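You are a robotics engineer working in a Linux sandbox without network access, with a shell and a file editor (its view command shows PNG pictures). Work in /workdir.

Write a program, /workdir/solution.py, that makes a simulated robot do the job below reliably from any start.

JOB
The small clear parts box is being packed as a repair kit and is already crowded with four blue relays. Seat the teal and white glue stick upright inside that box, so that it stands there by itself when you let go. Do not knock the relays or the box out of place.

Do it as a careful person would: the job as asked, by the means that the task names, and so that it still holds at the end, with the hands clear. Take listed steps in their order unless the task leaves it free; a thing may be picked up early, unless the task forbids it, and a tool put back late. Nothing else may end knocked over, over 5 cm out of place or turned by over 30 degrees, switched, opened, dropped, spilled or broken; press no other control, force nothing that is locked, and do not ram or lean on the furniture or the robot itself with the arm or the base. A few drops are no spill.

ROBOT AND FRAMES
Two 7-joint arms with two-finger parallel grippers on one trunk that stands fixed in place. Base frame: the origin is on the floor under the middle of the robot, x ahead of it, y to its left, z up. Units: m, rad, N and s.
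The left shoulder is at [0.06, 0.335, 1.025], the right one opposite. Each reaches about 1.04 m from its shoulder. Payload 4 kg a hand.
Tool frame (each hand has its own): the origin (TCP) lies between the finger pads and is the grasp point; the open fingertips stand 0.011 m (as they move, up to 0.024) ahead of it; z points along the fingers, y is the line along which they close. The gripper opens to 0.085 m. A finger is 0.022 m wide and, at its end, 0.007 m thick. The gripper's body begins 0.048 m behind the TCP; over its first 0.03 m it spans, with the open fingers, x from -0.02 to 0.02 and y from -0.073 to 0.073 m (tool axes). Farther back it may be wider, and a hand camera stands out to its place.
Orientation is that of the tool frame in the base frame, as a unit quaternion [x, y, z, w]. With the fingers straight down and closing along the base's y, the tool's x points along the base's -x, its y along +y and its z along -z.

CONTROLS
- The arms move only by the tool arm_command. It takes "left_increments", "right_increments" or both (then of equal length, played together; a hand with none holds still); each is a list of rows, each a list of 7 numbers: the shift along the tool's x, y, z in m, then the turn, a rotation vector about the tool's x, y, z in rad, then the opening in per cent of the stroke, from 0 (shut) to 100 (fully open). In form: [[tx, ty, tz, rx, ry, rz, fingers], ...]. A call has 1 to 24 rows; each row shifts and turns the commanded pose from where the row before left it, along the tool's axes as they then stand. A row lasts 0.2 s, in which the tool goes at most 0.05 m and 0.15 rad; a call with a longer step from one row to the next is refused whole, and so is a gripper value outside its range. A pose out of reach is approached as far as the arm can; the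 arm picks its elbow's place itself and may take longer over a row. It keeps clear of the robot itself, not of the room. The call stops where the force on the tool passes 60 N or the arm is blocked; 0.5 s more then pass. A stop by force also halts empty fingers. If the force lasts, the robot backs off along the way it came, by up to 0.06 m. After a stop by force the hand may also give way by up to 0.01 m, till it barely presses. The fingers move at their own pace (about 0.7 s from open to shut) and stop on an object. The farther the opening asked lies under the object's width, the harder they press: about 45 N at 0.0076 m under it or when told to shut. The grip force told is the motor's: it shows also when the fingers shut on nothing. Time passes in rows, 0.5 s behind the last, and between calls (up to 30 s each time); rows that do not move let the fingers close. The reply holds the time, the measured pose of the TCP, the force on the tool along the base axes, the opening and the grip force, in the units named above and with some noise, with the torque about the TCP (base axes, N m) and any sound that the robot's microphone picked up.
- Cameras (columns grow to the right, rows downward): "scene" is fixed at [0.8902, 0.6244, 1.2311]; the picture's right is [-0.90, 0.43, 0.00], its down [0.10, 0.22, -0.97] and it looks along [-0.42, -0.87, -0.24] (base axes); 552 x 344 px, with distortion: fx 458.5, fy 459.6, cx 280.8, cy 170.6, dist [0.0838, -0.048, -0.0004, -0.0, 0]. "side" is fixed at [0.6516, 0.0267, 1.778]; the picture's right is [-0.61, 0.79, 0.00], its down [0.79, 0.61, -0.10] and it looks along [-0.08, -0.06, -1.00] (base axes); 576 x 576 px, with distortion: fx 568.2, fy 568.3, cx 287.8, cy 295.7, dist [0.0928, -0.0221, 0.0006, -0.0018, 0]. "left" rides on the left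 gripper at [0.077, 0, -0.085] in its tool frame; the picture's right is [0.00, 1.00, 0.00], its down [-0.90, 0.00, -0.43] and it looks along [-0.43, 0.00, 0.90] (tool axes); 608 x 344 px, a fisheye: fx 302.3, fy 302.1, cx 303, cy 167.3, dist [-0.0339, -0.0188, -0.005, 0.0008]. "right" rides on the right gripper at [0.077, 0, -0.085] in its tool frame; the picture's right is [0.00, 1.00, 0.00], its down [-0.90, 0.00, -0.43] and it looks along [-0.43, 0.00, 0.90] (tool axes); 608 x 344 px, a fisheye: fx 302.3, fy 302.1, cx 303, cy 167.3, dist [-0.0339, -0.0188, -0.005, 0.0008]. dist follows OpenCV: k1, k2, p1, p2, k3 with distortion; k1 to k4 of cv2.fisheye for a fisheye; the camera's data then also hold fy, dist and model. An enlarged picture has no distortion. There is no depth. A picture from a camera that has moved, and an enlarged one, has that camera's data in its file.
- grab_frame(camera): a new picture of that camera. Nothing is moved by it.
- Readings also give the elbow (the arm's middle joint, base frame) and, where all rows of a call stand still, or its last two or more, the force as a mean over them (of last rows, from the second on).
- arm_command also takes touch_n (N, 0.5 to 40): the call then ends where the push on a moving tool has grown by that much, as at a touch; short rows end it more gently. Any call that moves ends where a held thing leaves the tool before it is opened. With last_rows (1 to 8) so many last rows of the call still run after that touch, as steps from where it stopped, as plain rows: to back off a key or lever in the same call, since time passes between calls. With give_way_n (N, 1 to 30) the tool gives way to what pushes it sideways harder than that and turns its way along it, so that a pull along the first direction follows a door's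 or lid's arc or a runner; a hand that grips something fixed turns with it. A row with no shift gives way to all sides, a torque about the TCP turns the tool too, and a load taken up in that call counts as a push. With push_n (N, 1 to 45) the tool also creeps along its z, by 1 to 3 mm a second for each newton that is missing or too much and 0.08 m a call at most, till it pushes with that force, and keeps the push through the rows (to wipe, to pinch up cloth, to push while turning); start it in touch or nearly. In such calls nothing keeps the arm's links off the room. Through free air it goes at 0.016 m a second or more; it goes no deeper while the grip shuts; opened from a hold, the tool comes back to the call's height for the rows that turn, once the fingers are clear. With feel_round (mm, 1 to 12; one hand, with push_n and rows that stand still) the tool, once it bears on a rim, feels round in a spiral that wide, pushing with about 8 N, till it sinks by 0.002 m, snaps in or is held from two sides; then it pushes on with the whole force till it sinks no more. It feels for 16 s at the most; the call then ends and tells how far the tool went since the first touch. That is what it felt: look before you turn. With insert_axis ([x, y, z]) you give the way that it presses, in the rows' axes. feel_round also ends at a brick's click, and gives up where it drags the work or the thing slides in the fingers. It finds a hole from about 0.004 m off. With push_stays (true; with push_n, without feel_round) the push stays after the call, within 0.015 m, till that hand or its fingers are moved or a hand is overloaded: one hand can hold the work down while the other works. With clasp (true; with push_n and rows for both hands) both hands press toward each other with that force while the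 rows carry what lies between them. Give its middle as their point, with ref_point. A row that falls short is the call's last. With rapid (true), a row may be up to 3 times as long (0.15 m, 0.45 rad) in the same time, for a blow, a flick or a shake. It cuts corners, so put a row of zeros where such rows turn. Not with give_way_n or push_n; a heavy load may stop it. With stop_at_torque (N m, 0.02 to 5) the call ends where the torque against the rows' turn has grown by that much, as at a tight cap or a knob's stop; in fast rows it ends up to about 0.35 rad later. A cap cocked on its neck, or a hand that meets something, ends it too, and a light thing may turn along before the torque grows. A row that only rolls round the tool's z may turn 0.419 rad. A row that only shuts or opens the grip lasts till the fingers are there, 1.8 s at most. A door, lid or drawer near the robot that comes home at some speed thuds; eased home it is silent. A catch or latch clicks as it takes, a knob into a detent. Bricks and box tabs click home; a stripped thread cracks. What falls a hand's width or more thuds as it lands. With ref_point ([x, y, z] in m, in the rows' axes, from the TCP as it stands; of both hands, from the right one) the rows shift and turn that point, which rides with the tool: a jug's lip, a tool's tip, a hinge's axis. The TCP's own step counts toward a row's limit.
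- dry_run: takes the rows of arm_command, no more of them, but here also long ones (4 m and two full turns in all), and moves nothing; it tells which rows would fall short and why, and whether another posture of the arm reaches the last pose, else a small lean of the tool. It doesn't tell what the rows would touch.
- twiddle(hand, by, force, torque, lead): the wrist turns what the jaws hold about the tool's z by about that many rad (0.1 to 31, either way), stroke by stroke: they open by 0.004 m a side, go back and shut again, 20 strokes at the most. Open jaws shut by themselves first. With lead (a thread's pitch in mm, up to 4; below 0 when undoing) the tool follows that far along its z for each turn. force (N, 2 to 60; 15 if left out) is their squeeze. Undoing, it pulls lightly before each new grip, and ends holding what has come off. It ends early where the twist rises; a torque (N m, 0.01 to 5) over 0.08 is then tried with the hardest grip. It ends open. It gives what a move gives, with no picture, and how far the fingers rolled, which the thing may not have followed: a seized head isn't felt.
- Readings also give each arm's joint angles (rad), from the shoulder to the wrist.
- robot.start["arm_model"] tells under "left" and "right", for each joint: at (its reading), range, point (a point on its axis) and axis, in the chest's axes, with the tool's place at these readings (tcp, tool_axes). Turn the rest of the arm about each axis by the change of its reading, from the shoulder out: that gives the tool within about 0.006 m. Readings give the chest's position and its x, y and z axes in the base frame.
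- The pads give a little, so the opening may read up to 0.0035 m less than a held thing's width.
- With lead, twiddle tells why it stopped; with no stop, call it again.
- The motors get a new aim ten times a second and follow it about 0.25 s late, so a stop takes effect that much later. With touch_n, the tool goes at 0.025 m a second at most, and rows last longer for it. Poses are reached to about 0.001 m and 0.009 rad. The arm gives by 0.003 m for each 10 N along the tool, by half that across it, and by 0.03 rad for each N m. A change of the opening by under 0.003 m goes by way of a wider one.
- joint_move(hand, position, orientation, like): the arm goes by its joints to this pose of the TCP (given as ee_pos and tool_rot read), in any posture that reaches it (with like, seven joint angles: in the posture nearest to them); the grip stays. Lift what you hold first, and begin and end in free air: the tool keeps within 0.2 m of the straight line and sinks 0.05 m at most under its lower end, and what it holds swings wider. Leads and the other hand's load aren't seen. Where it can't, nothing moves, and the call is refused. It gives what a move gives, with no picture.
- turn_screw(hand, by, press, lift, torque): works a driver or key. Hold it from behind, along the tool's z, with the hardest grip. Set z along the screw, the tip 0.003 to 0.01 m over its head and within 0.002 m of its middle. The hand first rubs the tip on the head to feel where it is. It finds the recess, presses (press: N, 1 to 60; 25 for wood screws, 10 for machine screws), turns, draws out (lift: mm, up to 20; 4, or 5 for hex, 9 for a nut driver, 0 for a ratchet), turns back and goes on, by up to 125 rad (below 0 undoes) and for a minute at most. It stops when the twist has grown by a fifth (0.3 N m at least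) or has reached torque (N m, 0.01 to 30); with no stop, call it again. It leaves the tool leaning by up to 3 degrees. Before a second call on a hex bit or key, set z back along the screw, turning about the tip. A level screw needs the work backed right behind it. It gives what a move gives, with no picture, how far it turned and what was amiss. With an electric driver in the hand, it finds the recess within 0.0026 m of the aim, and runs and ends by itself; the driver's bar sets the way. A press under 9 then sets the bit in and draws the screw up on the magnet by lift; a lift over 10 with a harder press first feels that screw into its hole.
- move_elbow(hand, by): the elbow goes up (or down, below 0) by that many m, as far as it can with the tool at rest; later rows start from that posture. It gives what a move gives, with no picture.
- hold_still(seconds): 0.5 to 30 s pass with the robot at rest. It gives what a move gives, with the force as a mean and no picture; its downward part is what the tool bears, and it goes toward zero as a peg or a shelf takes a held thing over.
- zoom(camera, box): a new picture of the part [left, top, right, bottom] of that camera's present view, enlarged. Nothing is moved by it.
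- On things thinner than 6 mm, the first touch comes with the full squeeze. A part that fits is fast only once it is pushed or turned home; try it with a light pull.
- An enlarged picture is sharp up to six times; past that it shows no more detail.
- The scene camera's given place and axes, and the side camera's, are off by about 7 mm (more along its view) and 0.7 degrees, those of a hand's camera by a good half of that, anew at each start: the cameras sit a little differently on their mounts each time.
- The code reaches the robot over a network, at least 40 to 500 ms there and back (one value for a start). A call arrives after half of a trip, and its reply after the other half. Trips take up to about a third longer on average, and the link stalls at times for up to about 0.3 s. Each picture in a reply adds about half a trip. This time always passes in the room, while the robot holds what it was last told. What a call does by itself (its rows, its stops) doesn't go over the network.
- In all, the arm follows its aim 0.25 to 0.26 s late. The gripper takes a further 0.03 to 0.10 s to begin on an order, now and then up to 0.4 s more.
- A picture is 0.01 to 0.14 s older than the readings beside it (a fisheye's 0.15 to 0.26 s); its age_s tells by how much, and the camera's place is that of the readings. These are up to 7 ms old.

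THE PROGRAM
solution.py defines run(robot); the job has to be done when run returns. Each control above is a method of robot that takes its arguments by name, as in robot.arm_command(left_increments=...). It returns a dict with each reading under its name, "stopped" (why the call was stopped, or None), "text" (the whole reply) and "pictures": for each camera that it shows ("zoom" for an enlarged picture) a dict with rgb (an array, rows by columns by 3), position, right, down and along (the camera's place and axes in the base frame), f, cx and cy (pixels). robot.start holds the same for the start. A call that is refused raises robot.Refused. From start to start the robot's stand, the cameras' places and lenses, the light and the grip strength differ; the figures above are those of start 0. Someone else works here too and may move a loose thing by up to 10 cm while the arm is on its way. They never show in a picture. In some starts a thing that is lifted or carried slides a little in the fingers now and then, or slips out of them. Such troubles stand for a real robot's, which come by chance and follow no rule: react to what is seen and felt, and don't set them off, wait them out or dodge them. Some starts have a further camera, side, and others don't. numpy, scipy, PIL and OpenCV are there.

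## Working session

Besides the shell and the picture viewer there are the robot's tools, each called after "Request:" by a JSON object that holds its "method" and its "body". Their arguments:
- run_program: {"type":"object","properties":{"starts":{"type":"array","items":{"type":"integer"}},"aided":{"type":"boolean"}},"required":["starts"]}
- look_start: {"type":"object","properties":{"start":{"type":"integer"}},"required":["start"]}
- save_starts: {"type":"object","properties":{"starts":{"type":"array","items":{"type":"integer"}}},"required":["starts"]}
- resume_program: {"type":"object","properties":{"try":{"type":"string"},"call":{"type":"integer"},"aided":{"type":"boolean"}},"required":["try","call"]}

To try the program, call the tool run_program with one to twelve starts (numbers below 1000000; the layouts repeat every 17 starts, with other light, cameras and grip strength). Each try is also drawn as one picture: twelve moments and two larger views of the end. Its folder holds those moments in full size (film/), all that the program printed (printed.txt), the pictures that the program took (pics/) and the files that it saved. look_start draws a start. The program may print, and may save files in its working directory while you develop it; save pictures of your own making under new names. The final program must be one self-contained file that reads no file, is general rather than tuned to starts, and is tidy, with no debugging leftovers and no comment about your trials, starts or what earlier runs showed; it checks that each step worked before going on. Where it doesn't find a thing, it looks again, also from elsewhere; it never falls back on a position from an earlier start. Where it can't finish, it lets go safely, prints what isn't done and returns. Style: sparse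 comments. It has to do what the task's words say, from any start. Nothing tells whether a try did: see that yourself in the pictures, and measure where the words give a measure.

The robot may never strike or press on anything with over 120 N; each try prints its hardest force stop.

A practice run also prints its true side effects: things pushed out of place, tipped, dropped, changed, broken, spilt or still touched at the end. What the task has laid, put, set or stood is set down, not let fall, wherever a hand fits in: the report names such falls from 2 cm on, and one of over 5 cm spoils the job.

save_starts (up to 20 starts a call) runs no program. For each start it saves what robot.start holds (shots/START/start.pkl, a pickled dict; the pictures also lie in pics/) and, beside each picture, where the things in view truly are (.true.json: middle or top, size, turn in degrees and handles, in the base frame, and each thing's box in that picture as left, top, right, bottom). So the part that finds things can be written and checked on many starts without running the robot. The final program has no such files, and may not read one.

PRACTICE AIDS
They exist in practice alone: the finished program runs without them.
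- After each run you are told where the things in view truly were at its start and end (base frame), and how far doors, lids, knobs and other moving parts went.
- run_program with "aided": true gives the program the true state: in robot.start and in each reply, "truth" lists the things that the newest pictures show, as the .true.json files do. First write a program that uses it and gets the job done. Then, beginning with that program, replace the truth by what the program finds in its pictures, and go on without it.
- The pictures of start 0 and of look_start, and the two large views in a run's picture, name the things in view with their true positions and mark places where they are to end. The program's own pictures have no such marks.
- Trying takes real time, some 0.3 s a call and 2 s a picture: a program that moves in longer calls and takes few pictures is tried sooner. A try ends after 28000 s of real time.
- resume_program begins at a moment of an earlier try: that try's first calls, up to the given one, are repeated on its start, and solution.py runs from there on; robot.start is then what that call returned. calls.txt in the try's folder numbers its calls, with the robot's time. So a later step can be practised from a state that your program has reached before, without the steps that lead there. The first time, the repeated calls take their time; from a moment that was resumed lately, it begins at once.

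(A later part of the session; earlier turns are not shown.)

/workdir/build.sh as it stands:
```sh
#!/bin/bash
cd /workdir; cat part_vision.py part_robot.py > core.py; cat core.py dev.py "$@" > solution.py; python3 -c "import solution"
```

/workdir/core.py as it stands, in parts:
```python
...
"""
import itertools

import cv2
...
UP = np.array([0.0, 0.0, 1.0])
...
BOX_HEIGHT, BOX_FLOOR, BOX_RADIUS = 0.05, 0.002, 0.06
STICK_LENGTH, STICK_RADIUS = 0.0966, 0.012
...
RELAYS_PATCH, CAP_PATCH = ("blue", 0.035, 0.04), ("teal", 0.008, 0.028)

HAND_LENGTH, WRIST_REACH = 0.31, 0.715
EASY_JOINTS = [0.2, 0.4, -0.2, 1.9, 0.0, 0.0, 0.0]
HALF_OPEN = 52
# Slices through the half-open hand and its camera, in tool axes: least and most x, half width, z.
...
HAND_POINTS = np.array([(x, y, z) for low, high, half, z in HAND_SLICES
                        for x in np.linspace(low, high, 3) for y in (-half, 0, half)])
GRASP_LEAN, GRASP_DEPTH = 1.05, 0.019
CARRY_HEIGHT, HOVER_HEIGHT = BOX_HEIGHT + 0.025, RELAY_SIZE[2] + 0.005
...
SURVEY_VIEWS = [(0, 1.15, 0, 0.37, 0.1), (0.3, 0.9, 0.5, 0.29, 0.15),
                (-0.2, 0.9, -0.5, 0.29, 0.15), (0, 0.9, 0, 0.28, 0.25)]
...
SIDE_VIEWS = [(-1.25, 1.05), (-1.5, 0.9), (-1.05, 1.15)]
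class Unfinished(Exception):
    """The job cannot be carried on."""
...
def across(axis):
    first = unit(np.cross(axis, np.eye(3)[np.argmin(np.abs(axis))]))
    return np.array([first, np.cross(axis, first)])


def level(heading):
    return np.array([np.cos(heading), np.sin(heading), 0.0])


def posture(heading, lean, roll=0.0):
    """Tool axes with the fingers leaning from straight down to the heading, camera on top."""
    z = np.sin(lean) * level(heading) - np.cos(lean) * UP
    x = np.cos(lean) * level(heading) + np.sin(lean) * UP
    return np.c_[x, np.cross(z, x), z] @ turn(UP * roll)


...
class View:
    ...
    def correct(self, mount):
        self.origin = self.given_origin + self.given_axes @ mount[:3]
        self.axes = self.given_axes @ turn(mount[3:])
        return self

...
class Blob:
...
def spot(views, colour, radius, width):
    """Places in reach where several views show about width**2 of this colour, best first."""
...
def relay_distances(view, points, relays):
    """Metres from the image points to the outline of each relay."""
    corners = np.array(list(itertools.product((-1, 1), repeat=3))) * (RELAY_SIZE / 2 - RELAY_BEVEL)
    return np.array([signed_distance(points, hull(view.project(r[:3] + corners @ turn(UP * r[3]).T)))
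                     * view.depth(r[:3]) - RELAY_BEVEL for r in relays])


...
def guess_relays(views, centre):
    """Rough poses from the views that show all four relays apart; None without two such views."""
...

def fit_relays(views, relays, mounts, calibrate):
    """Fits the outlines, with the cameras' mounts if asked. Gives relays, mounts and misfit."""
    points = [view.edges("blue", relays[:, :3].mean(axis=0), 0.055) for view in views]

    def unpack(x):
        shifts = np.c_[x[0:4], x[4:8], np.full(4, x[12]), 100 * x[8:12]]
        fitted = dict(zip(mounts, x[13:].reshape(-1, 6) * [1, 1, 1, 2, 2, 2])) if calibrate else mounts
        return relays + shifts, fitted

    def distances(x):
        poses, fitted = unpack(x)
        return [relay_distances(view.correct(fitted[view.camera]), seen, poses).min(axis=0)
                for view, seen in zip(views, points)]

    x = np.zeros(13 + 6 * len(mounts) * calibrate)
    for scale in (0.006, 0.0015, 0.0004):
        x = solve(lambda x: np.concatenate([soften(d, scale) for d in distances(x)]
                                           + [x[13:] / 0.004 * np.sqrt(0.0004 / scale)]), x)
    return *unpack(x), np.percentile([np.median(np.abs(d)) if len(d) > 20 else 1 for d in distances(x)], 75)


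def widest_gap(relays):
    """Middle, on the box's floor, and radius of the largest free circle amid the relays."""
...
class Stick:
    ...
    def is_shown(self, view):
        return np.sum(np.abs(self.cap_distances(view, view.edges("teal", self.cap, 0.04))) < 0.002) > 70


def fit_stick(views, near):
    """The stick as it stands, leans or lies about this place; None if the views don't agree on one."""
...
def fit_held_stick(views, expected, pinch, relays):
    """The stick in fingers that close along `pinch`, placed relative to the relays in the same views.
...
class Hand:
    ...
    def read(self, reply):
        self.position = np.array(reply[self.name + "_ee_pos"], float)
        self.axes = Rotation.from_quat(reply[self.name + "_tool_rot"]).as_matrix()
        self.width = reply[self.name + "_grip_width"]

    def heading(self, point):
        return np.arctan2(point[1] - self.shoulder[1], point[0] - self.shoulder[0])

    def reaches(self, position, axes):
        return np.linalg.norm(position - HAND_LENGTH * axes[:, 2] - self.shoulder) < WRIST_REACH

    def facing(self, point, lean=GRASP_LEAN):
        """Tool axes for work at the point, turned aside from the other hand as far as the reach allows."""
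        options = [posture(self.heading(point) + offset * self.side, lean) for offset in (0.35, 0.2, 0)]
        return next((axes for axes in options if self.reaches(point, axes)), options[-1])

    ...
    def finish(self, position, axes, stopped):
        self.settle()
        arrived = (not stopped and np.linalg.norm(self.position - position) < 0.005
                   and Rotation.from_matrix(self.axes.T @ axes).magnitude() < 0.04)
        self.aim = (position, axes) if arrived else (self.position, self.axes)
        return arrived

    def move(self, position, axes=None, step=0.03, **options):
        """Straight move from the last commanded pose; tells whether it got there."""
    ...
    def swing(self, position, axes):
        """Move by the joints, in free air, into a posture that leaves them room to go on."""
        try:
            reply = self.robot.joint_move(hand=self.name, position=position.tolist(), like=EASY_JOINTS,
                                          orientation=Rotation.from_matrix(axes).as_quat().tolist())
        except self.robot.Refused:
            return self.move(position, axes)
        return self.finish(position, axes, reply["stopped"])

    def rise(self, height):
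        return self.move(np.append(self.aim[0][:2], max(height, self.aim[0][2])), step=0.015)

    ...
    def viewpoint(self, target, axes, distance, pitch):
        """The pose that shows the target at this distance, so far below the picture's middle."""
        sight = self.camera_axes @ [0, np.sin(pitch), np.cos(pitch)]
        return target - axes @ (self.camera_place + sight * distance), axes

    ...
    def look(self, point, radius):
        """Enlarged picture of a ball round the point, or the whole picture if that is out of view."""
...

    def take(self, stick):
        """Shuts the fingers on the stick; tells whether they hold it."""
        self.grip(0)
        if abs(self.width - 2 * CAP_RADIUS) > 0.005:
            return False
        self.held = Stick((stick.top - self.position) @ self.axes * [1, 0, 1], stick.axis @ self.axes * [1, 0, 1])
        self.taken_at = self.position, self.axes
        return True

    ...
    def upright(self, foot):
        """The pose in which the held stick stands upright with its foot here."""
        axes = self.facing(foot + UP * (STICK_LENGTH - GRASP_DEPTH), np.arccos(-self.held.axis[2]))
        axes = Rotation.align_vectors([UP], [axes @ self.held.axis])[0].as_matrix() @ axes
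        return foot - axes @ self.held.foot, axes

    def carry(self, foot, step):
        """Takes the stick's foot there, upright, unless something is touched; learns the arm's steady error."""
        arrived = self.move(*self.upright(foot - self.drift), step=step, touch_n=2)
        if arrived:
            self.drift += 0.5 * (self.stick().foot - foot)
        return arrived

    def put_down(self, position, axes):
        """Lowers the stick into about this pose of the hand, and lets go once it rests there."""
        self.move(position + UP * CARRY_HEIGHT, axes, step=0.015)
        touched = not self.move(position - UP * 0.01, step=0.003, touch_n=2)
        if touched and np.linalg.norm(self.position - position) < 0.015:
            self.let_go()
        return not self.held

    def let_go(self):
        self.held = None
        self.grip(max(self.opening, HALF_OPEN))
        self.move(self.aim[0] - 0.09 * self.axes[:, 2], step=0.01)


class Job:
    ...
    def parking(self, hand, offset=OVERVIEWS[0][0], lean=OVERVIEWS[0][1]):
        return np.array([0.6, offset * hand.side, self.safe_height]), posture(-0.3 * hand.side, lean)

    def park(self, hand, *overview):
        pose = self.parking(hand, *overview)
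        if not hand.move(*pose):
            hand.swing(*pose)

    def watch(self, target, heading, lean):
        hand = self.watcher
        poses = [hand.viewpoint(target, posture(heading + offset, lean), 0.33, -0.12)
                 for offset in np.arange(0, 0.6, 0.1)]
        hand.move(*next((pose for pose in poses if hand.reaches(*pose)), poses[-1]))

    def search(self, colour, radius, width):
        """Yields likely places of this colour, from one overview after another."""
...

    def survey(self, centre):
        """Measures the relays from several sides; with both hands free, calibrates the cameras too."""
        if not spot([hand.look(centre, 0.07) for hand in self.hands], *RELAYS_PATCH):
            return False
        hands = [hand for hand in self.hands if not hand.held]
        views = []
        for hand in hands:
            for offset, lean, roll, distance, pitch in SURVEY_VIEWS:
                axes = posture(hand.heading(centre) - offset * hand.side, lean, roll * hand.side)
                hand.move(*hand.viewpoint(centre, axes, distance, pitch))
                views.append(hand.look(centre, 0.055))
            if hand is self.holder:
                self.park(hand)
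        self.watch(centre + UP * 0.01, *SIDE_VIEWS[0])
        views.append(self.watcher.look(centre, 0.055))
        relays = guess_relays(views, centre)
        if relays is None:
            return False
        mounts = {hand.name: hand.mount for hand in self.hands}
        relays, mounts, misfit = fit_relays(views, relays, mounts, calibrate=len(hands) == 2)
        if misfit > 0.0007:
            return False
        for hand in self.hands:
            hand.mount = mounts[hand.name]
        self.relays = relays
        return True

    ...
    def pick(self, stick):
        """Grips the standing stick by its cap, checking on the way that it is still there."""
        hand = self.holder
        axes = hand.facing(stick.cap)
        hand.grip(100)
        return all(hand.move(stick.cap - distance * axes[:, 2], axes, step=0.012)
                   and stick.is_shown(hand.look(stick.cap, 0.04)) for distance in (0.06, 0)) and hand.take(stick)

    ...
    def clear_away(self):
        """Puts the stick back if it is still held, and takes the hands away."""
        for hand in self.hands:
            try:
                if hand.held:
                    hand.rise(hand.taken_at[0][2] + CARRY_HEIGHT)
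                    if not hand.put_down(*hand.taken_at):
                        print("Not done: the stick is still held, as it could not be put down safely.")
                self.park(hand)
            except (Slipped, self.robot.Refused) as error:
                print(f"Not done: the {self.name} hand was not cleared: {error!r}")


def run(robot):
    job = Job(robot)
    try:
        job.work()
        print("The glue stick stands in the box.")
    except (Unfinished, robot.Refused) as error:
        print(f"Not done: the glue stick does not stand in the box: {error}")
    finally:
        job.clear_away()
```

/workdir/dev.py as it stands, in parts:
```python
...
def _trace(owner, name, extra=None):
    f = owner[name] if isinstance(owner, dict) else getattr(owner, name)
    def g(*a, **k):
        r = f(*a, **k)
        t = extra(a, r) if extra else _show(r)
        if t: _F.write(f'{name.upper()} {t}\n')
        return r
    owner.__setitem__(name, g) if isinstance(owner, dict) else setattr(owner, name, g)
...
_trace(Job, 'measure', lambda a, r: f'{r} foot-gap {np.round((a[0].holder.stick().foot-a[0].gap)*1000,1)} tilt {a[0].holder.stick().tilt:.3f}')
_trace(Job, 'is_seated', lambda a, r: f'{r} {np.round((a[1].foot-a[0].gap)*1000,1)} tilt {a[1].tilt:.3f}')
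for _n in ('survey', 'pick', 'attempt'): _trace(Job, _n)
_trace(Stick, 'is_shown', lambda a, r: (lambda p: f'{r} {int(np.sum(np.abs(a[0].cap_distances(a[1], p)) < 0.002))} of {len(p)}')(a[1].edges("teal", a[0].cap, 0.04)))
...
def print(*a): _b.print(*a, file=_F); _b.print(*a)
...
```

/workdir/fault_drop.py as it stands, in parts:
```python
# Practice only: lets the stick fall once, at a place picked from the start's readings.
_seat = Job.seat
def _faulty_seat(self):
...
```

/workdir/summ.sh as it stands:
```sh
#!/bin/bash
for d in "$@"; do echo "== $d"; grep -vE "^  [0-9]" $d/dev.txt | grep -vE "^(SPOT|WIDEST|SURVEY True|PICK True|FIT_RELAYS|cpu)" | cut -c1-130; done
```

```bash
cd /workdir && python3 - <<'E'
import re
s=open('part_robot.py').read()
def rep(a,b):
    global s
    assert s.count(a)==1,(a,s.count(a))
    s=s.replace(a,b)

rep('''        try:
            reply = self.robot.joint_move(hand=self.name, position=position.tolist(), like=EASY_JOINTS,
                                          orientation=Rotation.from_matrix(axes).as_quat().tolist())
        except self.robot.Refused:
            return self.move(position, axes)
        return self.finish(position, axes, reply["stopped"])
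''','''        easy = [0.2, 0.4, -0.2, 1.9, 0.0, 1.0 - float(np.arccos(-axes[2, 2])), 0.0]
        for options in ({"like": easy}, {}):
            try:
                reply = self.robot.joint_move(hand=self.name, position=position.tolist(), **options,
                                              orientation=Rotation.from_matrix(axes).as_quat().tolist())
                return self.finish(position, axes, reply["stopped"])
            except self.robot.Refused:
                continue
        return self.move(position, axes)
''')
rep('''    def take(self, stick):
        """Shuts the fingers on the stick; tells whether they hold it."""
        self.grip(0)
''','''    def pick(self, stick, position, axes):
        """Grips the stick in this pose, checking on the way that it is still there; tells whether it is held."""
        self.move(position - 0.06 * axes[:, 2], axes, step=0.015)
        if not stick.is_shown(self.look(stick.cap, 0.04)):
            return False
        self.move(position, axes, step=0.005, touch_n=2)
        if np.linalg.norm(self.position - position) > 0.005 or not stick.is_shown(self.look(stick.cap, 0.04)):
            return False
        self.grip(0)
''')
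rep('''        if touched and np.linalg.norm(self.position - position) < 0.015:
            self.let_go()
        return not self.held
''','''        if not touched or np.linalg.norm(self.position - position) > 0.025:
            raise Unfinished("the stick could not be put down")
        self.let_go()

    def put_back(self):
        self.rise(self.taken_at[0][2] + CARRY_HEIGHT)
        self.put_down(*self.taken_at)
''')
i=s.index('    def survey(self, centre):')
j=s.index('def run(robot):')
s=s[:i]+'''    def regroup(self):
        """Takes the empty hands up and back, open and in an easy posture."""
        for hand in self.hands:
            hand.grip(max(hand.opening, HALF_OPEN))
            hand.rise(self.safe_height)
            hand.swing(*self.parking(hand))
            hand.grip(100)

    def survey(self, centre):
        """Measures the relays from several sides and calibrates the hand cameras on them."""
        if not spot([hand.look(centre, 0.07) for hand in self.hands], *RELAYS_PATCH):
            return False
        views = []
        for hand in self.hands:
            for offset, lean, roll, distance, pitch in SURVEY_VIEWS:
                axes = posture(hand.heading(centre) - offset * hand.side, lean, roll * hand.side)
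                hand.move(*hand.viewpoint(centre, axes, distance, pitch))
                views.append(hand.look(centre, 0.055))
            if hand is self.holder:
                self.park(hand)
        self.watch(centre + UP * 0.01, *SIDE_VIEWS[0])
        views.append(self.watcher.look(centre, 0.055))
        relays = guess_relays(views, centre)
        if relays is None:
            return False
        relays, mounts, misfit = fit_relays(views, relays, {hand.name: hand.mount for hand in self.hands})
        if misfit > 0.0007:
            return False
        for hand in self.hands:
            hand.mount = mounts[hand.name]
        self.relays = relays
        return True

    def find_gap(self):
        if not any(self.survey(centre) for centre in self.search(*RELAYS_PATCH)):
            raise Unfinished("the box with the four relays was not found")
        self.gap, room = widest_gap(self.relays)
        self.table = self.gap[2] - BOX_FLOOR
        if room < STICK_RADIUS:
            raise Unfinished("the relays leave no gap wide enough")

    def sight(self, cap):
        return fit_stick([hand.look(cap, 0.1) for hand in self.hands], cap)

    def find_stick(self):
        for cap in self.search(*CAP_PATCH):
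            stick = self.sight(cap)
            if stick and -0.01 < stick.foot[2] - self.table < BOX_HEIGHT + STICK_LENGTH:
                return stick
        raise Unfinished("the glue stick was not found")

    def inspect(self, stick, side_view):
        """The stick as both hands see it from close by; None if it has gone from there."""
        self.watch(stick.cap, *side_view)
        axes = self.holder.facing(stick.cap)
        self.holder.move(stick.cap - 0.11 * axes[:, 2] + 0.025 * UP, axes)
        return self.sight(stick.cap)

    def is_standing(self, stick):
        return stick is not None and stick.tilt < 0.12 and stick.foot[2] < self.table + 0.008

    def is_seated(self, stick):
        return self.is_standing(stick) and np.linalg.norm((stick.cap - self.gap)[:2]) < 0.007

    def measure(self):
        """Finds anew how the stick sits in the fingers; tells whether it and the relays were made out."""
        hand, expected = self.holder, self.holder.stick()
        views = [hand.look(expected.middle, 0.055),
                 self.watcher.look((expected.top + self.gap) / 2, (expected.top - self.gap)[2] / 2 + 0.025)]
        stick = fit_held_stick(views, expected, hand.axes[:, 1], self.relays)
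        if stick:
            hand.held = Stick((stick.top - hand.position) @ hand.axes, stick.axis @ hand.axes)
        return stick is not None

    def line_up(self, height, tolerance):
        """Brings the foot over the gap at this height, correcting by sight."""
        for slack in (1, 1, 1.5, 2):
            if not (self.holder.carry(self.gap + UP * height, 0.005) and self.measure()):
                return False
            stick = self.holder.stick()
            if np.linalg.norm((stick.foot - self.gap)[:2]) < slack * tolerance and stick.tilt < slack * 0.03:
                return True
        return False

    def lower(self):
        touched = not self.holder.carry(self.gap - UP * 0.005, 0.002)
        self.measure()
        return touched and self.is_seated(self.holder.stick())

    def insert(self):
        """Takes the held stick over the box and down into the gap; tells whether it rests there."""
        hand = self.holder
        for side_view in SIDE_VIEWS:
            hand.rise(self.gap[2] + CARRY_HEIGHT + (hand.position - hand.stick().foot)[2])
            self.watch(self.gap + UP * 0.025, *side_view)
            if self.line_up(CARRY_HEIGHT, 0.004) and self.line_up(HOVER_HEIGHT, 0.001) and self.lower():
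                return True
        return False

    def seat(self, stick, side_view):
        """Moves the standing stick into the box; tells whether it then stands there by itself."""
        hand = self.holder
        stick = self.inspect(stick, side_view)
        if not (self.is_standing(stick) and hand.pick(stick, stick.cap, hand.facing(stick.cap))):
            return False
        if not self.insert():
            hand.put_back()
            return False
        cap = hand.stick().cap
        hand.let_go()
        return self.is_seated(self.sight(cap))

    def clearance(self, position, axes):
        """How far the half-open hand stays above the table and the box."""
        points = position + HAND_POINTS @ axes.T
        over_box = np.linalg.norm(points[:, :2] - self.gap[:2], axis=1) < BOX_RADIUS
        return np.min(points[:, 2] - self.table - BOX_HEIGHT * over_box)

    def fallen_grips(self, stick):
        """Yields cost, hand and pose of the grips that can lift a lying or leaning stick and stand it up."""
        for angle, lean in itertools.product(np.arange(0, 2 * np.pi, 0.05), np.arange(0.4, 2.3, 0.1)):
            inward = [np.cos(angle), np.sin(angle)] @ across(stick.axis)
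            frame = np.c_[inward, np.cross(stick.axis, inward), stick.axis]
            axes = frame @ posture(0, lean)
            hands = [hand for hand in self.hands if hand.reaches(self.parking(hand)[0], axes)]
            if axes[2, 2] > -0.3 or not hands:
                continue
            fingertips = 0.023 * np.sin(lean) + 0.011 * abs(np.cos(lean))
            for depth, overlap in itertools.product((0.004, 0.012, 0.02, 0.04, 0.06), (0.005, 0.008, 0.012, 0.018)):
                position = stick.top - stick.axis * depth + inward * (overlap - fingertips)
                if depth * np.cos(lean) > 0.033 or self.clearance(position, axes) < 0.0015:
                    continue
                standing = self.home + UP * STICK_LENGTH + (position - stick.top) @ frame
                cramped = max(0.01 - self.clearance(standing, posture(0, lean)), 0)
                cost = (abs(lean - GRASP_LEAN) + abs(axes[2, 1]) - 60 * overlap
                        + 15 * (abs(depth - GRASP_DEPTH) + cramped))
                yield from ((cost, hand, position, axes) for hand in hands if hand.reaches(position, axes))

    def stand_up(self, stick):
        """Lifts the fallen stick and stands it where it stood at first."""
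        grip = min(self.fallen_grips(stick), key=lambda grip: grip[0], default=None)
        if grip is None:
            raise Unfinished("the glue stick has fallen where no hand can grip it")
        _, hand, position, axes = grip
        free_air = self.parking(hand)[0]
        hand.grip(HALF_OPEN)
        if hand.swing(free_air, axes) and hand.pick(stick, position, axes):
            hand.rise(position[2] + CARRY_HEIGHT)
            hand.move(free_air, axes, step=0.015)
            hand.taken_at = hand.upright(self.home)
            hand.swing(free_air, hand.taken_at[1])
            hand.put_down(*hand.taken_at)

    def attempt(self, side_view):
        """The next step from wherever the stick is; tells whether it then stands in the box."""
        stick = self.find_stick()
        if self.is_seated(stick):
            return True
        if self.home is None:
            self.home = np.append(stick.foot[:2], self.table)
        if not self.is_standing(stick):
            self.stand_up(stick)
            return False
        if self.relays is None:
            self.find_gap()
            stick = self.find_stick()
        return self.seat(stick, side_view)

    def work(self):
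        self.regroup()
        self.find_gap()
        for side_view in 3 * SIDE_VIEWS:
            with contextlib.suppress(Slipped):
                if self.attempt(side_view):
                    return
            self.relays = None
            self.regroup()
        raise Unfinished("the stick would not stay in the fingers or in the gap")

    def clear_away(self):
        """Puts the stick back if it is still held, and takes the hands away."""
        for hand in self.hands:
            try:
                if hand.held:
                    hand.put_back()
                self.park(hand)
            except (Unfinished, Slipped, self.robot.Refused) as error:
                print(f"Not done: the {self.name} hand was not cleared: {error!r}")


'''.replace('{self.name} hand','{hand.name} hand')+s[j:]
open('part_robot.py','w').write(s)

s=open('part_vision.py').read()
rep('import itertools\n','import contextlib\nimport itertools\n')
rep('EASY_JOINTS = [0.2, 0.4, -0.2, 1.9, 0.0, 0.0, 0.0]\n','')
rep('HAND_LENGTH, WRIST_REACH = 0.31, 0.715','HAND_LENGTH, WRIST_REACH = 0.31, 0.715')
rep('''def fit_relays(views, relays, mounts, calibrate):
    """Fits the outlines, with the cameras' mounts if asked. Gives relays, mounts and misfit."""''','''def fit_relays(views, relays, cameras):
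    """Fits the relays and the cameras' mounts to the outlines. Gives relays, mounts and misfit."""''')
rep('''        fitted = dict(zip(mounts, x[13:].reshape(-1, 6) * [1, 1, 1, 2, 2, 2])) if calibrate else mounts
        return relays + shifts, fitted
''','''        return relays + shifts, dict(zip(cameras, x[13:].reshape(-1, 6) * [1, 1, 1, 2, 2, 2]))
''')
rep('''        poses, fitted = unpack(x)
        return [relay_distances(view.correct(fitted[view.camera])''','''        poses, mounts = unpack(x)
        return [relay_distances(view.correct(mounts[view.camera])''')
rep('x = np.zeros(13 + 6 * len(mounts) * calibrate)','x = np.zeros(13 + 6 * len(cameras))')
open('part_vision.py','w').write(s)
s=open('part_robot.py').read()
rep('{hand.name: hand.mount for hand in self.hands})','[hand.name for hand in self.hands])')
open('part_robot.py','w').write(s)

s=open('dev.py').read()
rep("for _n in ('survey', 'pick', 'attempt'): _trace(Job, _n)","for _n in ('survey', 'insert', 'attempt'): _trace(Job, _n)\n_trace(Hand, 'pick')")
rep("lambda a, r: f'{r} {np.round((a[1].foot-a[0].gap)*1000,1)} tilt {a[1].tilt:.3f}')","lambda a, r: 'None' if a[1] is None else f'{r} foot {np.round((a[1].foot-a[0].gap)*1000,1)} cap {np.round((a[1].cap-a[0].gap)*1000,1)} tilt {a[1].tilt:.3f}')")
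open('dev.py','w').write(s)
s=open('fault_drop.py').read()
s=s.replace('Job.seat','Job.insert')
open('fault_drop.py','w').write(s)
E
./build.sh fault_drop.py; cat > /tmp/t.py <<'E'
import sys,time,pickle,glob; sys.path.insert(0,'/workdir')
import core as c, numpy as np
class R: start=pickle.load(open(sorted(glob.glob('/workdir/shots/*/start.pkl'))[0],'rb'))
j=c.Job(R)
for X in (0.65,0.75):
  j.table=0.86; j.gap=np.array([X+0.118,-0.004,0.862]); j.home=np.array([X,0.02,0.86])
  for h in np.arange(0,360,45):
    ax=c.level(np.radians(h)); 
    mid=np.array([X+0.01,-0.02,0.872])
    st=c.Stick(mid+ax*0.048,ax); t=time.time()
    g=min(j.fallen_grips(st),key=lambda g:g[0],default=None)
    if g: print(X,'lying',h,round(g[0],2),g[1].name,'lean',round(np.arccos(-g[3][:,2]@ax),2),'z',g[3][:,2].round(2),'yz',g[3][2,1].round(2),'depth',round((st.top-g[2])@ax,3),'clear',round(j.clearance(g[2],g[3]),4),round(time.time()-t,1))
    else: print(X,'lying',h,None)
  for tilt in (0.3,0.6,0.9):
   for h in np.arange(0,360,60):
    ax=c.level(np.radians(h))*np.sin(tilt)+c.UP*np.cos(tilt)
    foot=j.gap+c.UP*0.012*np.sin(tilt)-c.level(np.radians(h))*0.01
    st=c.Stick(foot+ax*0.0966,ax)
    g=min(j.fallen_grips(st),key=lambda g:g[0],default=None)
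    if g: print(X,'box',tilt,h,round(g[0],2),g[1].name,'lean',round(np.arccos(-g[3][:,2]@ax),2),'z',g[3][:,2].round(2),'yz',g[3][2,1].round(2),'depth',round((st.top-g[2])@ax,3),'clear',round(j.clearance(g[2],g[3]),4))
    else: print(X,'box',tilt,h,None)
E
python3 /tmp/t.py
```

```text
0.65 lying 0 0.09 right lean 1.6 z [ 0.03  0.01 -1.  ] yz -0.01 depth 0.02 clear 0.0038 0.6
0.65 lying 45 0.26 left lean 1.4 z [-0.07 -0.17 -0.98] yz 0.07 depth 0.04 clear 0.002 0.6
0.65 lying 90 -0.39 left lean 1.1 z [ 0.02 -0.45 -0.89] yz 0.02 depth 0.02 clear 0.0029 0.6
0.65 lying 135 -0.39 right lean 1.1 z [ 0.33 -0.31 -0.89] yz 0.02 depth 0.02 clear 0.0034 0.6
0.65 lying 180 -0.39 right lean 1.1 z [ 0.45  0.02 -0.89] yz 0.02 depth 0.02 clear 0.0034 0.6
0.65 lying 225 -0.39 right lean 1.1 z [ 0.31  0.33 -0.89] yz 0.02 depth 0.02 clear 0.0034 0.6
0.65 lying 270 -0.39 right lean 1.1 z [-0.02  0.45 -0.89] yz 0.02 depth 0.02 clear 0.0034 0.6
0.65 lying 315 0.26 right lean 1.4 z [-0.07  0.18 -0.98] yz -0.08 depth 0.04 clear 0.0017 0.6
0.65 box 0.3 0 -1.01 right lean 1.1 z [ 0.72  0.01 -0.7 ] yz -0.0 depth 0.02 clear 0.007
0.65 box 0.3 60 -1.01 right lean 1.1 z [ 0.34  0.63 -0.7 ] yz -0.01 depth 0.02 clear 0.0068
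0.65 box 0.3 120 -0.91 left lean 0.9 z [ 0.47 -0.81 -0.36] yz 0.0 depth 0.02 clear 0.0081
0.65 box 0.3 180 -0.91 right lean 0.9 z [ 0.93  0.01 -0.36] yz 0.0 depth 0.02 clear 0.008
0.65 box 0.3 240 -0.91 right lean 0.9 z [ 0.45  0.82 -0.36] yz 0.01 depth 0.02 clear 0.0079
0.65 box 0.3 300 -1.01 left lean 1.1 z [ 0.36 -0.62 -0.7 ] yz -0.0 depth 0.02 clear 0.007
0.65 box 0.6 0 -0.92 right lean 1.1 z [ 0.48  0.01 -0.88] yz -0.0 depth 0.012 clear 0.0072
0.65 box 0.6 60 -0.9 right lean 1.1 z [ 0.27  0.4  -0.88] yz 0.02 depth 0.012 clear 0.0067
0.65 box 0.6 120 -0.61 right lean 1.2 z [ 0.06  0.62 -0.78] yz 0.22 depth 0.012 clear 0.0017
0.65 box 0.6 180 -0.52 right lean 0.6 z [ 0.93  0.   -0.36] yz 0.0 depth 0.012 clear 0.0076
0.65 box 0.6 240 -0.6 left lean 1.2 z [ 0.07 -0.62 -0.78] yz -0.22 depth 0.012 clear 0.0016
0.65 box 0.6 300 -0.92 left lean 1.1 z [ 0.25 -0.41 -0.88] yz -0.01 depth 0.012 clear 0.0071
0.65 box 0.9 0 -0.4 right lean 1.5 z [ 0.56  0.01 -0.83] yz -0.01 depth 0.004 clear 0.0172
0.65 box 0.9 60 -0.4 right lean 1.5 z [ 0.27  0.49 -0.83] yz -0.01 depth 0.004 clear 0.0172
0.65 box 0.9 120 -0.34 right lean 1.0 z [ 0.43  0.25 -0.87] yz 0.46 depth 0.004 clear 0.0016
0.65 box 0.9 180 -0.36 left lean 1.0 z [-0.01 -0.48 -0.88] yz -0.44 depth 0.004 clear 0.0015
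0.65 box 0.9 240 -0.36 right lean 1.0 z [ 0.41 -0.25 -0.88] yz -0.44 depth 0.004 clear 0.0015
0.65 box 0.9 300 -0.39 left lean 1.5 z [ 0.29 -0.48 -0.83] yz -0.01 depth 0.004 clear 0.0172
0.75 lying 0 1.12 right lean 1.9 z [ 0.32  0.06 -0.94] yz -0.06 depth 0.02 clear 0.0023 0.6
0.75 lying 45 1.65 right lean 1.8 z [ 0.28  0.04 -0.96] yz 0.17 depth 0.04 clear 0.0021 0.6
0.75 lying 90 -0.34 left lean 1.0 z [ 0.06 -0.54 -0.84] yz 0.07 depth 0.02 clear 0.002 0.6
0.75 lying 135 -0.39 left lean 1.1 z [ 0.33 -0.31 -0.89] yz 0.02 depth 0.02 clear 0.0034 0.6
0.75 lying 180 -0.39 right lean 1.1 z [ 0.45  0.02 -0.89] yz 0.02 depth 0.02 clear 0.0034 0.6
0.75 lying 225 -0.39 right lean 1.1 z [ 0.31  0.33 -0.89] yz 0.02 depth 0.02 clear 0.0034 0.6
0.75 lying 270 -0.39 right lean 1.0 z [ 0.02  0.54 -0.84] yz -0.03 depth 0.02 clear 0.0032 0.6
0.75 lying 315 1.42 right lean 1.9 z [ 0.35 -0.11 -0.93] yz -0.18 depth 0.02 clear 0.0019 0.6
0.75 box 0.3 0 -1.01 right lean 1.1 z [ 0.72  0.01 -0.7 ] yz -0.0 depth 0.02 clear 0.007
0.75 box 0.3 60 -0.99 right lean 1.1 z [ 0.42  0.58 -0.7 ] yz 0.02 depth 0.02 clear 0.0064
0.75 box 0.3 120 -0.91 left lean 0.9 z [ 0.47 -0.81 -0.36] yz 0.0 depth 0.02 clear 0.0081
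0.75 box 0.3 180 -0.91 right lean 0.9 z [ 0.93  0.01 -0.36] yz 0.0 depth 0.02 clear 0.008
0.75 box 0.3 240 -0.91 right lean 0.9 z [ 0.45  0.82 -0.36] yz 0.01 depth 0.02 clear 0.0079
0.75 box 0.3 300 -0.98 left lean 1.1 z [ 0.44 -0.57 -0.7 ] yz -0.03 depth 0.02 clear 0.0061
0.75 box 0.6 0 -0.71 right lean 1.4 z [ 0.72  0.01 -0.7 ] yz -0.0 depth 0.02 clear 0.0016
0.75 box 0.6 60 -0.59 right lean 1.5 z [ 0.42  0.66 -0.62] yz 0.02 depth 0.02 clear 0.0017
0.75 box 0.6 120 -0.52 left lean 0.6 z [ 0.47 -0.8  -0.36] yz 0.01 depth 0.012 clear 0.0075
0.75 box 0.6 180 -0.52 right lean 0.6 z [ 0.93  0.   -0.36] yz 0.0 depth 0.012 clear 0.0076
0.75 box 0.6 240 -0.52 right lean 0.6 z [ 0.46  0.81 -0.36] yz 0.01 depth 0.012 clear 0.0075
0.75 box 0.6 300 -0.55 left lean 1.3 z [ 0.56 -0.38 -0.74] yz -0.17 depth 0.012 clear 0.0032
0.75 box 0.9 0 -0.23 right lean 1.7 z [ 0.71  0.11 -0.69] yz -0.08 depth 0.012 clear 0.011
0.75 box 0.9 60 -0.28 left lean 1.1 z [ 0.55 -0.25 -0.8 ] yz 0.53 depth 0.004 clear 0.0017
0.75 box 0.9 120 -0.28 right lean 1.1 z [ 0.48  0.35 -0.8 ] yz 0.52 depth 0.004 clear 0.0017
0.75 box 0.9 180 -0.13 left lean 1.0 z [ 0.16 -0.73 -0.66] yz -0.68 depth 0.004 clear 0.0031
0.75 box 0.9 240 -0.3 left lean 1.1 z [ 0.47 -0.35 -0.81] yz -0.51 depth 0.004 clear 0.0016
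0.75 box 0.9 300 -0.26 right lean 1.1 z [ 0.56  0.27 -0.79] yz -0.54 depth 0.004 clear 0.0018
```

Request:
{"method": "run_program", "body": {"starts": [1,2,3,4], "aided": true}}

```text
start 1: the program ran to its end; ended at 151 s after 106 calls; force stops 0; side effects: glue stick tipped; picture: runs/013_start1/film.png
truly, at the start (base frame, m): glue stick middle [0.75, 0.02, 0.908], turned -90.0 degrees; clear parts box middle [0.87, -0.005, 0.885], turned -70.0 degrees
truly, at the end (base frame, m): glue stick middle [0.854, -0.005, 0.899], turned -112.0 degrees; clear parts box middle [0.869, -0.005, 0.885], turned -70.0 degrees; fn key middle [0.8, -0.211, 0.876], slid to -0.0 (shut 0.0, open 0.001); left ctrl key middle [0.807, -0.228, 0.876], slid to -0.0 (shut 0.0, open 0.001); left alt key middle [0.815, -0.246, 0.876], slid to -0.0 (shut 0.0, open 0.001); left shift key middle [0.821, -0.215, 0.876], slid to -0.0 (shut 0.0, open 0.001); menu key middle [0.823, -0.266, 0.876], slid to -0.0 (shut 0.0, open 0.001); z key middle [0.833, -0.243, 0.876], slid to -0.0 (shut 0.0, open 0.001); caps key middle [0.835, -0.204, 0.876], slid to -0.0 (shut 0.0, open 0.001); x key middle [0.84, -0.261, 0.876], slid to -0.0 (shut 0.0, open 0.001); a key middle [0.845, -0.228, 0.876], slid to -0.0 (shut 0.0, open 0.001); tab key middle [0.85, -0.195, 0.876], slid to -0.0 (shut 0.0, open 0.001); s key middle [0.853, -0.245, 0.876], slid to -0.0 (shut 0.0, open 0.001); c key middle [0.848, -0.278, 0.876], slid to -0.0 (shut 0.0, open 0.001); q key middle [0.859, -0.217, 0.876], slid to -0.0 (shut 0.0, open 0.001); d key middle [0.86, -0.263, 0.876], slid to -0.0 (shut 0.0, open 0.001)
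truly, parts that move: fn key slides from 0 (shut) to 1 (open) mm: -0 at the start, -0 to -0 on the way, -0 at the end; left ctrl key slides from 0 (shut) to 1 (open) mm: -0 at the start, -0 to -0 on the way, -0 at the end; left alt key slides from 0 (shut) to 1 (open) mm: -0 at the start, -0 to -0 on the way, -0 at the end; left shift key slides from 0 (shut) to 1 (open) mm: -0 at the start, -0 to -0 on the way, -0 at the end; menu key slides from 0 (shut) to 1 (open) mm: -0 at the start, -0 to -0 on the way, -0 at the end; z key slides from 0 (shut) to 1 (open) mm: -0 at the start, -0 to -0 on the way, -0 at the end; caps key slides from 0 (shut) to 1 (open) mm: -0 at the start, -0 to -0 on the way, -0 at the end; x key slides from 0 (shut) to 1 (open) mm: -0 at the start, -0 to -0 on the way, -0 at the end
Not done: the glue stick does not stand in the box: the glue stick has fallen where no hand can grip it

start 2: the program ran to its end; ended at 467 s after 276 calls; force stops 0; side effects: none; picture: runs/013_start2/film.png
truly, at the start (base frame, m): glue stick middle [0.7, 0.02, 0.908], turned -90.0 degrees; clear parts box middle [0.82, -0.005, 0.885], turned -70.0 degrees; fn key middle [0.75, -0.211, 0.876], slid to -0.0 (shut 0.0, open 0.001); left ctrl key middle [0.757, -0.229, 0.876], slid to -0.0 (shut 0.0, open 0.001); left shift key middle [0.771, -0.215, 0.876], slid to -0.0 (shut 0.0, open 0.001); left alt key middle [0.765, -0.246, 0.876], slid to -0.0 (shut 0.0, open 0.001); caps key middle [0.785, -0.204, 0.876], slid to -0.0 (shut 0.0, open 0.001); menu key middle [0.773, -0.266, 0.876], slid to -0.0 (shut 0.0, open 0.001); z key middle [0.783, -0.244, 0.876], slid to -0.0 (shut 0.0, open 0.001); tab key middle [0.8, -0.195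, 0.876], slid to -0.0 (shut 0.0, open 0.001); a key middle [0.795, -0.228, 0.876], slid to -0.0 (shut 0.0, open 0.001); x key middle [0.79, -0.261, 0.876], slid to -0.0 (shut 0.0, open 0.001)
truly, at the end (base frame, m): glue stick middle [0.819, -0.004, 0.91], turned -73.0 degrees; clear parts box middle [0.819, -0.005, 0.885], turned -70.0 degrees; fn key middle [0.75, -0.211, 0.876], slid to -0.0 (shut 0.0, open 0.001); left ctrl key middle [0.757, -0.229, 0.876], slid to -0.0 (shut 0.0, open 0.001); left alt key middle [0.765, -0.246, 0.876], slid to -0.0 (shut 0.0, open 0.001); left shift key middle [0.771, -0.215, 0.876], slid to -0.0 (shut 0.0, open 0.001); menu key middle [0.773, -0.266, 0.876], slid to -0.0 (shut 0.0, open 0.001); z key middle [0.783, -0.244, 0.876], slid to -0.0 (shut 0.0, open 0.001); caps key middle [0.785, -0.204, 0.876], slid to -0.0 (shut 0.0, open 0.001); x key middle [0.79, -0.261, 0.876], slid to -0.0 (shut 0.0, open 0.001); a key middle [0.795, -0.228, 0.876], slid to -0.0 (shut 0.0, open 0.001); tab key middle [0.8, -0.195, 0.876], slid to -0.0 (shut 0.0, open 0.001); s key middle [0.802, -0.245, 0.876], slid to -0.0 (shut 0.0, open 0.001); c key middle [0.798, -0.278, 0.876], slid to -0.0 (shut 0.0, open 0.001); q key middle [0.809, -0.217, 0.876], slid to -0.0 (shut 0.0, open 0.001); d key middle [0.81, -0.263, 0.876], slid to -0.0 (shut 0.0, open 0.001)
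truly, parts that move: fn key slides from 0 (shut) to 1 (open) mm: -0 at the start, -0 to -0 on the way, -0 at the end; left ctrl key slides from 0 (shut) to 1 (open) mm: -0 at the start, -0 to -0 on the way, -0 at the end; left shift key slides from 0 (shut) to 1 (open) mm: -0 at the start, -0 to -0 on the way, -0 at the end; left alt key slides from 0 (shut) to 1 (open) mm: -0 at the start, -0 to -0 on the way, -0 at the end; caps key slides from 0 (shut) to 1 (open) mm: -0 at the start, -0 to -0 on the way, -0 at the end; menu key slides from 0 (shut) to 1 (open) mm: -0 at the start, -0 to -0 on the way, -0 at the end; z key slides from 0 (shut) to 1 (open) mm: -0 at the start, -0 to -0 on the way, -0 at the end; tab key slides from 0 (shut) to 1 (open) mm: -0 at the start, -0 to -0 on the way, -0 at the end
The glue stick stands in the box.

start 3: the program ran to its end; ended at 278 s after 186 calls; force stops 0; side effects: glue stick tipped; glue stick on the floor; picture: runs/013_start3/film.png
truly, at the start (base frame, m): glue stick middle [0.65, 0.02, 0.908], turned -90.0 degrees; clear parts box middle [0.77, -0.005, 0.885], turned -70.0 degrees; fn key middle [0.7, -0.211, 0.876], slid to -0.0 (shut 0.0, open 0.001); left ctrl key middle [0.707, -0.229, 0.876], slid to -0.0 (shut 0.0, open 0.001); left shift key middle [0.721, -0.215, 0.876], slid to -0.0 (shut 0.0, open 0.001); left alt key middle [0.715, -0.246, 0.876], slid to -0.0 (shut 0.0, open 0.001); caps key middle [0.735, -0.204, 0.876], slid to -0.0 (shut 0.0, open 0.001); menu key middle [0.723, -0.266, 0.876], slid to -0.0 (shut 0.0, open 0.001); z key middle [0.733, -0.244, 0.876], slid to -0.0 (shut 0.0, open 0.001); tab key middle [0.75, -0.195, 0.876], slid to -0.0 (shut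 0.0, open 0.001); a key middle [0.745, -0.228, 0.876], slid to -0.0 (shut 0.0, open 0.001); x key middle [0.74, -0.261, 0.876], slid to -0.0 (shut 0.0, open 0.001); s key middle [0.752, -0.245, 0.876], slid to -0.0 (shut 0.0, open 0.001); q key middle [0.759, -0.217, 0.876], slid to -0.0 (shut 0.0, open 0.001); backtick key middle [0.764, -0.184, 0.876], slid to -0.0 (shut 0.0, open 0.001); c key middle [0.748, -0.278, 0.876], slid to -0.0 (shut 0.0, open 0.001)
truly, at the end (base frame, m): glue stick middle [0.338, -0.215, 0.013], turned 129.0 degrees; clear parts box middle [0.768, -0.005, 0.885], turned -70.0 degrees; fn key middle [0.7, -0.211, 0.876], slid to -0.0 (shut 0.0, open 0.001); left ctrl key middle [0.707, -0.229, 0.876], slid to -0.0 (shut 0.0, open 0.001); left alt key middle [0.715, -0.246, 0.876], slid to -0.0 (shut 0.0, open 0.001); left shift key middle [0.721, -0.215, 0.876], slid to -0.0 (shut 0.0, open 0.001); menu key middle [0.723, -0.266, 0.876], slid to -0.0 (shut 0.0, open 0.001); z key middle [0.733, -0.244, 0.876], slid to -0.0 (shut 0.0, open 0.001); caps key middle [0.735, -0.204, 0.876], slid to -0.0 (shut 0.0, open 0.001); a key middle [0.745, -0.228, 0.876], slid to -0.0 (shut 0.0, open 0.001); x key middle [0.74, -0.261, 0.876], slid to -0.0 (shut 0.0, open 0.001); tab key middle [0.75, -0.195, 0.876], slid to -0.0 (shut 0.0, open 0.001); s key middle [0.752, -0.245, 0.876], slid to -0.0 (shut 0.0, open 0.001); q key middle [0.759, -0.217, 0.876], slid to -0.0 (shut 0.0, open 0.001); c key middle [0.748, -0.278, 0.876], slid to -0.0 (shut 0.0, open 0.001); d key middle [0.76, -0.263, 0.876], slid to -0.0 (shut 0.0, open 0.001)
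truly, parts that move: fn key slides from 0 (shut) to 1 (open) mm: -0 at the start, -0 to -0 on the way, -0 at the end; left ctrl key slides from 0 (shut) to 1 (open) mm: -0 at the start, -0 to -0 on the way, -0 at the end; left shift key slides from 0 (shut) to 1 (open) mm: -0 at the start, -0 to -0 on the way, -0 at the end; left alt key slides from 0 (shut) to 1 (open) mm: -0 at the start, -0 to -0 on the way, -0 at the end; caps key slides from 0 (shut) to 1 (open) mm: -0 at the start, -0 to -0 on the way, -0 at the end; menu key slides from 0 (shut) to 1 (open) mm: -0 at the start, -0 to -0 on the way, -0 at the end; z key slides from 0 (shut) to 1 (open) mm: -0 at the start, -0 to -0 on the way, -0 at the end; tab key slides from 0 (shut) to 1 (open) mm: -0 at the start, -0 to -0 on the way, -0 at the end
Not done: the glue stick does not stand in the box: the glue stick was not found

start 4: the program ran to its end; ended at 360 s after 247 calls; force stops 0; side effects: none; picture: runs/013_start4/film.png
truly, at the start (base frame, m): glue stick middle [0.75, 0.02, 0.908], turned -90.0 degrees; clear parts box middle [0.87, -0.005, 0.885], turned -70.0 degrees
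truly, at the end (base frame, m): glue stick middle [0.868, -0.003, 0.91], turned 98.0 degrees; clear parts box middle [0.869, -0.005, 0.885], turned -70.0 degrees; fn key middle [0.8, -0.211, 0.876], slid to -0.0 (shut 0.0, open 0.001); left ctrl key middle [0.807, -0.229, 0.876], slid to -0.0 (shut 0.0, open 0.001); left alt key middle [0.815, -0.246, 0.876], slid to -0.0 (shut 0.0, open 0.001); left shift key middle [0.821, -0.215, 0.876], slid to -0.0 (shut 0.0, open 0.001); menu key middle [0.823, -0.266, 0.876], slid to -0.0 (shut 0.0, open 0.001); z key middle [0.833, -0.244, 0.876], slid to -0.0 (shut 0.0, open 0.001); caps key middle [0.835, -0.204, 0.876], slid to -0.0 (shut 0.0, open 0.001); x key middle [0.84, -0.261, 0.876], slid to -0.0 (shut 0.0, open 0.001); a key middle [0.845, -0.228, 0.876], slid to -0.0 (shut 0.0, open 0.001); tab key middle [0.85, -0.195, 0.876], slid to -0.0 (shut 0.0, open 0.001); s key middle [0.852, -0.245, 0.876], slid to -0.0 (shut 0.0, open 0.001); c key middle [0.848, -0.278, 0.876], slid to -0.0 (shut 0.0, open 0.001); q key middle [0.859, -0.217, 0.876], slid to -0.0 (shut 0.0, open 0.001); d key middle [0.86, -0.263, 0.876], slid to -0.0 (shut 0.0, open 0.001)
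truly, parts that move: fn key slides from 0 (shut) to 1 (open) mm: -0 at the start, -0 to -0 on the way, -0 at the end; left ctrl key slides from 0 (shut) to 1 (open) mm: -0 at the start, -0 to -0 on the way, -0 at the end; left alt key slides from 0 (shut) to 1 (open) mm: -0 at the start, -0 to -0 on the way, -0 at the end; left shift key slides from 0 (shut) to 1 (open) mm: -0 at the start, -0 to -0 on the way, -0 at the end; menu key slides from 0 (shut) to 1 (open) mm: -0 at the start, -0 to -0 on the way, -0 at the end; z key slides from 0 (shut) to 1 (open) mm: -0 at the start, -0 to -0 on the way, -0 at the end; caps key slides from 0 (shut) to 1 (open) mm: -0 at the start, -0 to -0 on the way, -0 at the end; x key slides from 0 (shut) to 1 (open) mm: -0 at the start, -0 to -0 on the way, -0 at the end
The glue stick stands in the box.
```

```bash
cd /workdir && ./summ.sh runs/013_start1 runs/013_start2 runs/013_start3 runs/013_start4 | grep -v "^FIT_HELD"
```

```text
== runs/013_start1
FIT_STICK Stick(foot=[0.7508 0.018  0.8593] axis=[-0.002  0.037  0.999])
IS_SEATED False foot [-117.2   21.7   -1.8] cap [-117.4   24.5   75.7] tilt 0.037
FIT_STICK Stick(foot=[0.7511 0.02   0.8595] axis=[-0.011  0.004  1.   ])
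IS_SHOWN True 185 of 339
IS_SHOWN True 151 of 189
FAULT drop box Stick(foot=[0.8772 0.0027 0.9041] axis=[0.    0.003 1.   ])
FIT_STICK Stick(foot=[ 0.8913 -0.0179  0.8703] axis=[-0.77   0.29   0.568])
IS_SEATED False foot [ 23.2 -14.3   9.2] cap [-36.6   8.2  53.3] tilt 0.967
Not done: the glue stick does not stand in the box: the glue stick has fallen where no hand can grip it
== runs/013_start2
FIT_STICK Stick(foot=[0.7003 0.0184 0.8611] axis=[-0.011  0.016  1.   ])
IS_SEATED False foot [-117.    22.3   -1.7] cap [-117.9   23.5   75.9] tilt 0.020
FIT_STICK Stick(foot=[0.7006 0.02   0.8611] axis=[-0.017  0.005  1.   ])
IS_SHOWN True 187 of 341
IS_SHOWN True 152 of 192
FAULT drop table Stick(foot=[ 0.7388 -0.0494  0.873 ] axis=[ 0.208 -0.241  0.948])
FIT_STICK Stick(foot=[ 0.7331 -0.0277  0.8743] axis=[ 0.283 -0.959 -0.009])
IS_SEATED False foot [-84.2 -23.8  11.5] cap [-62.2 -98.2  10.8] tilt 1.580
GRIPS 128 cost -0.06 right pos [0.7513, -0.1024, 0.8937] z [0.0219, 0.4878, -0.8727] lean 1.10 clearance 0.0027
IS_SHOWN True 198 of 355
IS_SHOWN True 173 of 271
FINISH short right by [  -2.     0.  -125.8]
FIT_STICK Stick(foot=[ 0.741  -0.0243  0.8742] axis=[ 0.217 -0.976 -0.01 ])
IS_SEATED False foot [-76.2 -20.5  11.5] cap [-59.4 -96.2  10.7] tilt 1.581
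GRIPS 100 cost -0.11 right pos [0.7551, -0.0999, 0.8938] z [0.0119, 0.4763, -0.8792] lean 1.10 clearance 0.0040
IS_SHOWN True 196 of 372
IS_SHOWN True 172 of 291
  joint_move REFUSED it found no way there; nothing moved
  joint_move REFUSED it found no way there; nothing moved
FINISH short right by [ 0.6 -1.4 14.2]
ATTEMPT False
FIT_STICK Stick(foot=[0.7077 0.0168 0.8612] axis=[-0.004  0.014  1.   ])
IS_SEATED False foot [-109.6   20.7   -1.5] cap [-109.9   21.8   76.1] tilt 0.015
FIT_STICK Stick(foot=[0.708  0.0171 0.8611] axis=[-0.009  0.015  1.   ])
FIT_STICK Stick(foot=[0.7087 0.0186 0.8605] axis=[-0.015 -0.001  1.   ])
IS_SHOWN True 186 of 326
IS_SHOWN True 152 of 194
MEASURE True foot-gap [-2.5 -1.2 76.4] tilt 0.013
MEASURE True foot-gap [ 0.1 -1.  20.7] tilt 0.005
FINISH short right by [ 0.8 -1.6  6. ]
MEASURE True foot-gap [ 1.4 -0.5  0.4] tilt 0.006
IS_SEATED True foot [ 1.4 -0.5  0.4] cap [ 1.  -0.5 78. ] tilt 0.006
INSERT True
FIT_STICK Stick(foot=[ 0.818  -0.0042  0.8625] axis=[0.01  0.004 1.   ])
IS_SEATED True foot [ 0.5 -0.4  0.1] cap [ 1.3 -0.1 77.7] tilt 0.011
ATTEMPT True
The glue stick stands in the box.
== runs/013_start3
FIT_STICK None
FIT_STICK Stick(foot=[0.6496 0.0199 0.8599] axis=[ 0.002 -0.004  1.   ])
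IS_SEATED False foot [-118.6   23.5   -2.3] cap [-118.5   23.2   75.3] tilt 0.004
FIT_STICK Stick(foot=[0.6495 0.021  0.8603] axis=[ 0.006 -0.015  1.   ])
IS_SHOWN True 186 of 341
IS_SHOWN True 160 of 192
FAULT drop box Stick(foot=[ 0.7761 -0.0032  0.9137] axis=[-0.002  0.     1.   ])
FIT_STICK None
FIT_STICK Stick(foot=[0.782  0.0149 0.8712] axis=[-0.464 -0.676  0.573])
IS_SEATED False foot [13.8 18.6  9. ] cap [-22.3 -33.8  53.4] tilt 0.961
GRIPS 188 cost 0.29 right pos [0.7452, -0.0392, 0.9392] z [0.1373, 0.2186, -0.9661] lean 0.70 clearance 0.0035
IS_SHOWN True 161 of 231
IS_SHOWN True 141 of 141
FINISH short right by [  2.3  -3.8 -10.1]
FIT_STICK None
Not done: the glue stick does not stand in the box: the glue stick was not found
== runs/013_start4
FIT_STICK Stick(foot=[0.7494 0.0202 0.8628] axis=[-0.003 -0.017  1.   ])
IS_SEATED False foot [-117.8   24.5   -0.2] cap [-118.    23.1   77.4] tilt 0.018
FIT_STICK Stick(foot=[0.7506 0.0191 0.8608] axis=[-0.018  0.003  1.   ])
IS_SHOWN True 186 of 343
IS_SHOWN True 151 of 191
FAULT drop table Stick(foot=[ 0.779  -0.0196  0.8738] axis=[-0.179  0.273  0.945])
FIT_STICK Stick(foot=[ 0.7804 -0.0337  0.8727] axis=[-0.776  0.63   0.029])
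IS_SEATED False foot [-86.7 -29.4   9.8] cap [-147.    19.5   12. ] tilt 1.541
GRIPS 833 cost -0.54 right pos [0.7149, 0.0192, 0.8887] z [0.3433, -0.255, -0.9039] lean 1.10 clearance 0.0016
IS_SHOWN True 195 of 269
IS_SHOWN True 156 of 218
  joint_move REFUSED it found no way there; nothing moved
  joint_move REFUSED it found no way there; nothing moved
FINISH short right by [-0.8  0.3 10.5]
ATTEMPT False
FIT_STICK Stick(foot=[0.7479 0.0209 0.863 ] axis=[ 0.003 -0.025  1.   ])
IS_SEATED False foot [-119.3   25.2    0. ] cap [-119.1   23.3   77.6] tilt 0.025
FIT_STICK Stick(foot=[0.749  0.0206 0.8623] axis=[-0.007 -0.02   1.   ])
FIT_STICK Stick(foot=[0.7485 0.0196 0.8614] axis=[-0.006  0.006  1.   ])
IS_SHOWN True 183 of 241
IS_SHOWN True 149 of 149
MEASURE True foot-gap [-0.7 -0.8 75.6] tilt 0.013
MEASURE True foot-gap [ 0.9 -1.2 19.9] tilt 0.006
MEASURE True foot-gap [ 0.9 -0.1 19.7] tilt 0.003
FINISH short right by [ 0.3 -0.4  5.4]
MEASURE True foot-gap [-0.2  0.4  0.4] tilt 0.002
IS_SEATED True foot [-0.2  0.4  0.4] cap [-0.3  0.4 78. ] tilt 0.002
INSERT True
FIT_STICK Stick(foot=[ 0.8677 -0.0038  0.8635] axis=[-0.013  0.004  1.   ])
IS_SEATED True foot [0.7 0.6 0.4] cap [-0.3  0.9 78. ] tilt 0.013
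ATTEMPT True
The glue stick stands in the box.
FINISH short left by [ 2.9 -2.7 -3.4]
```

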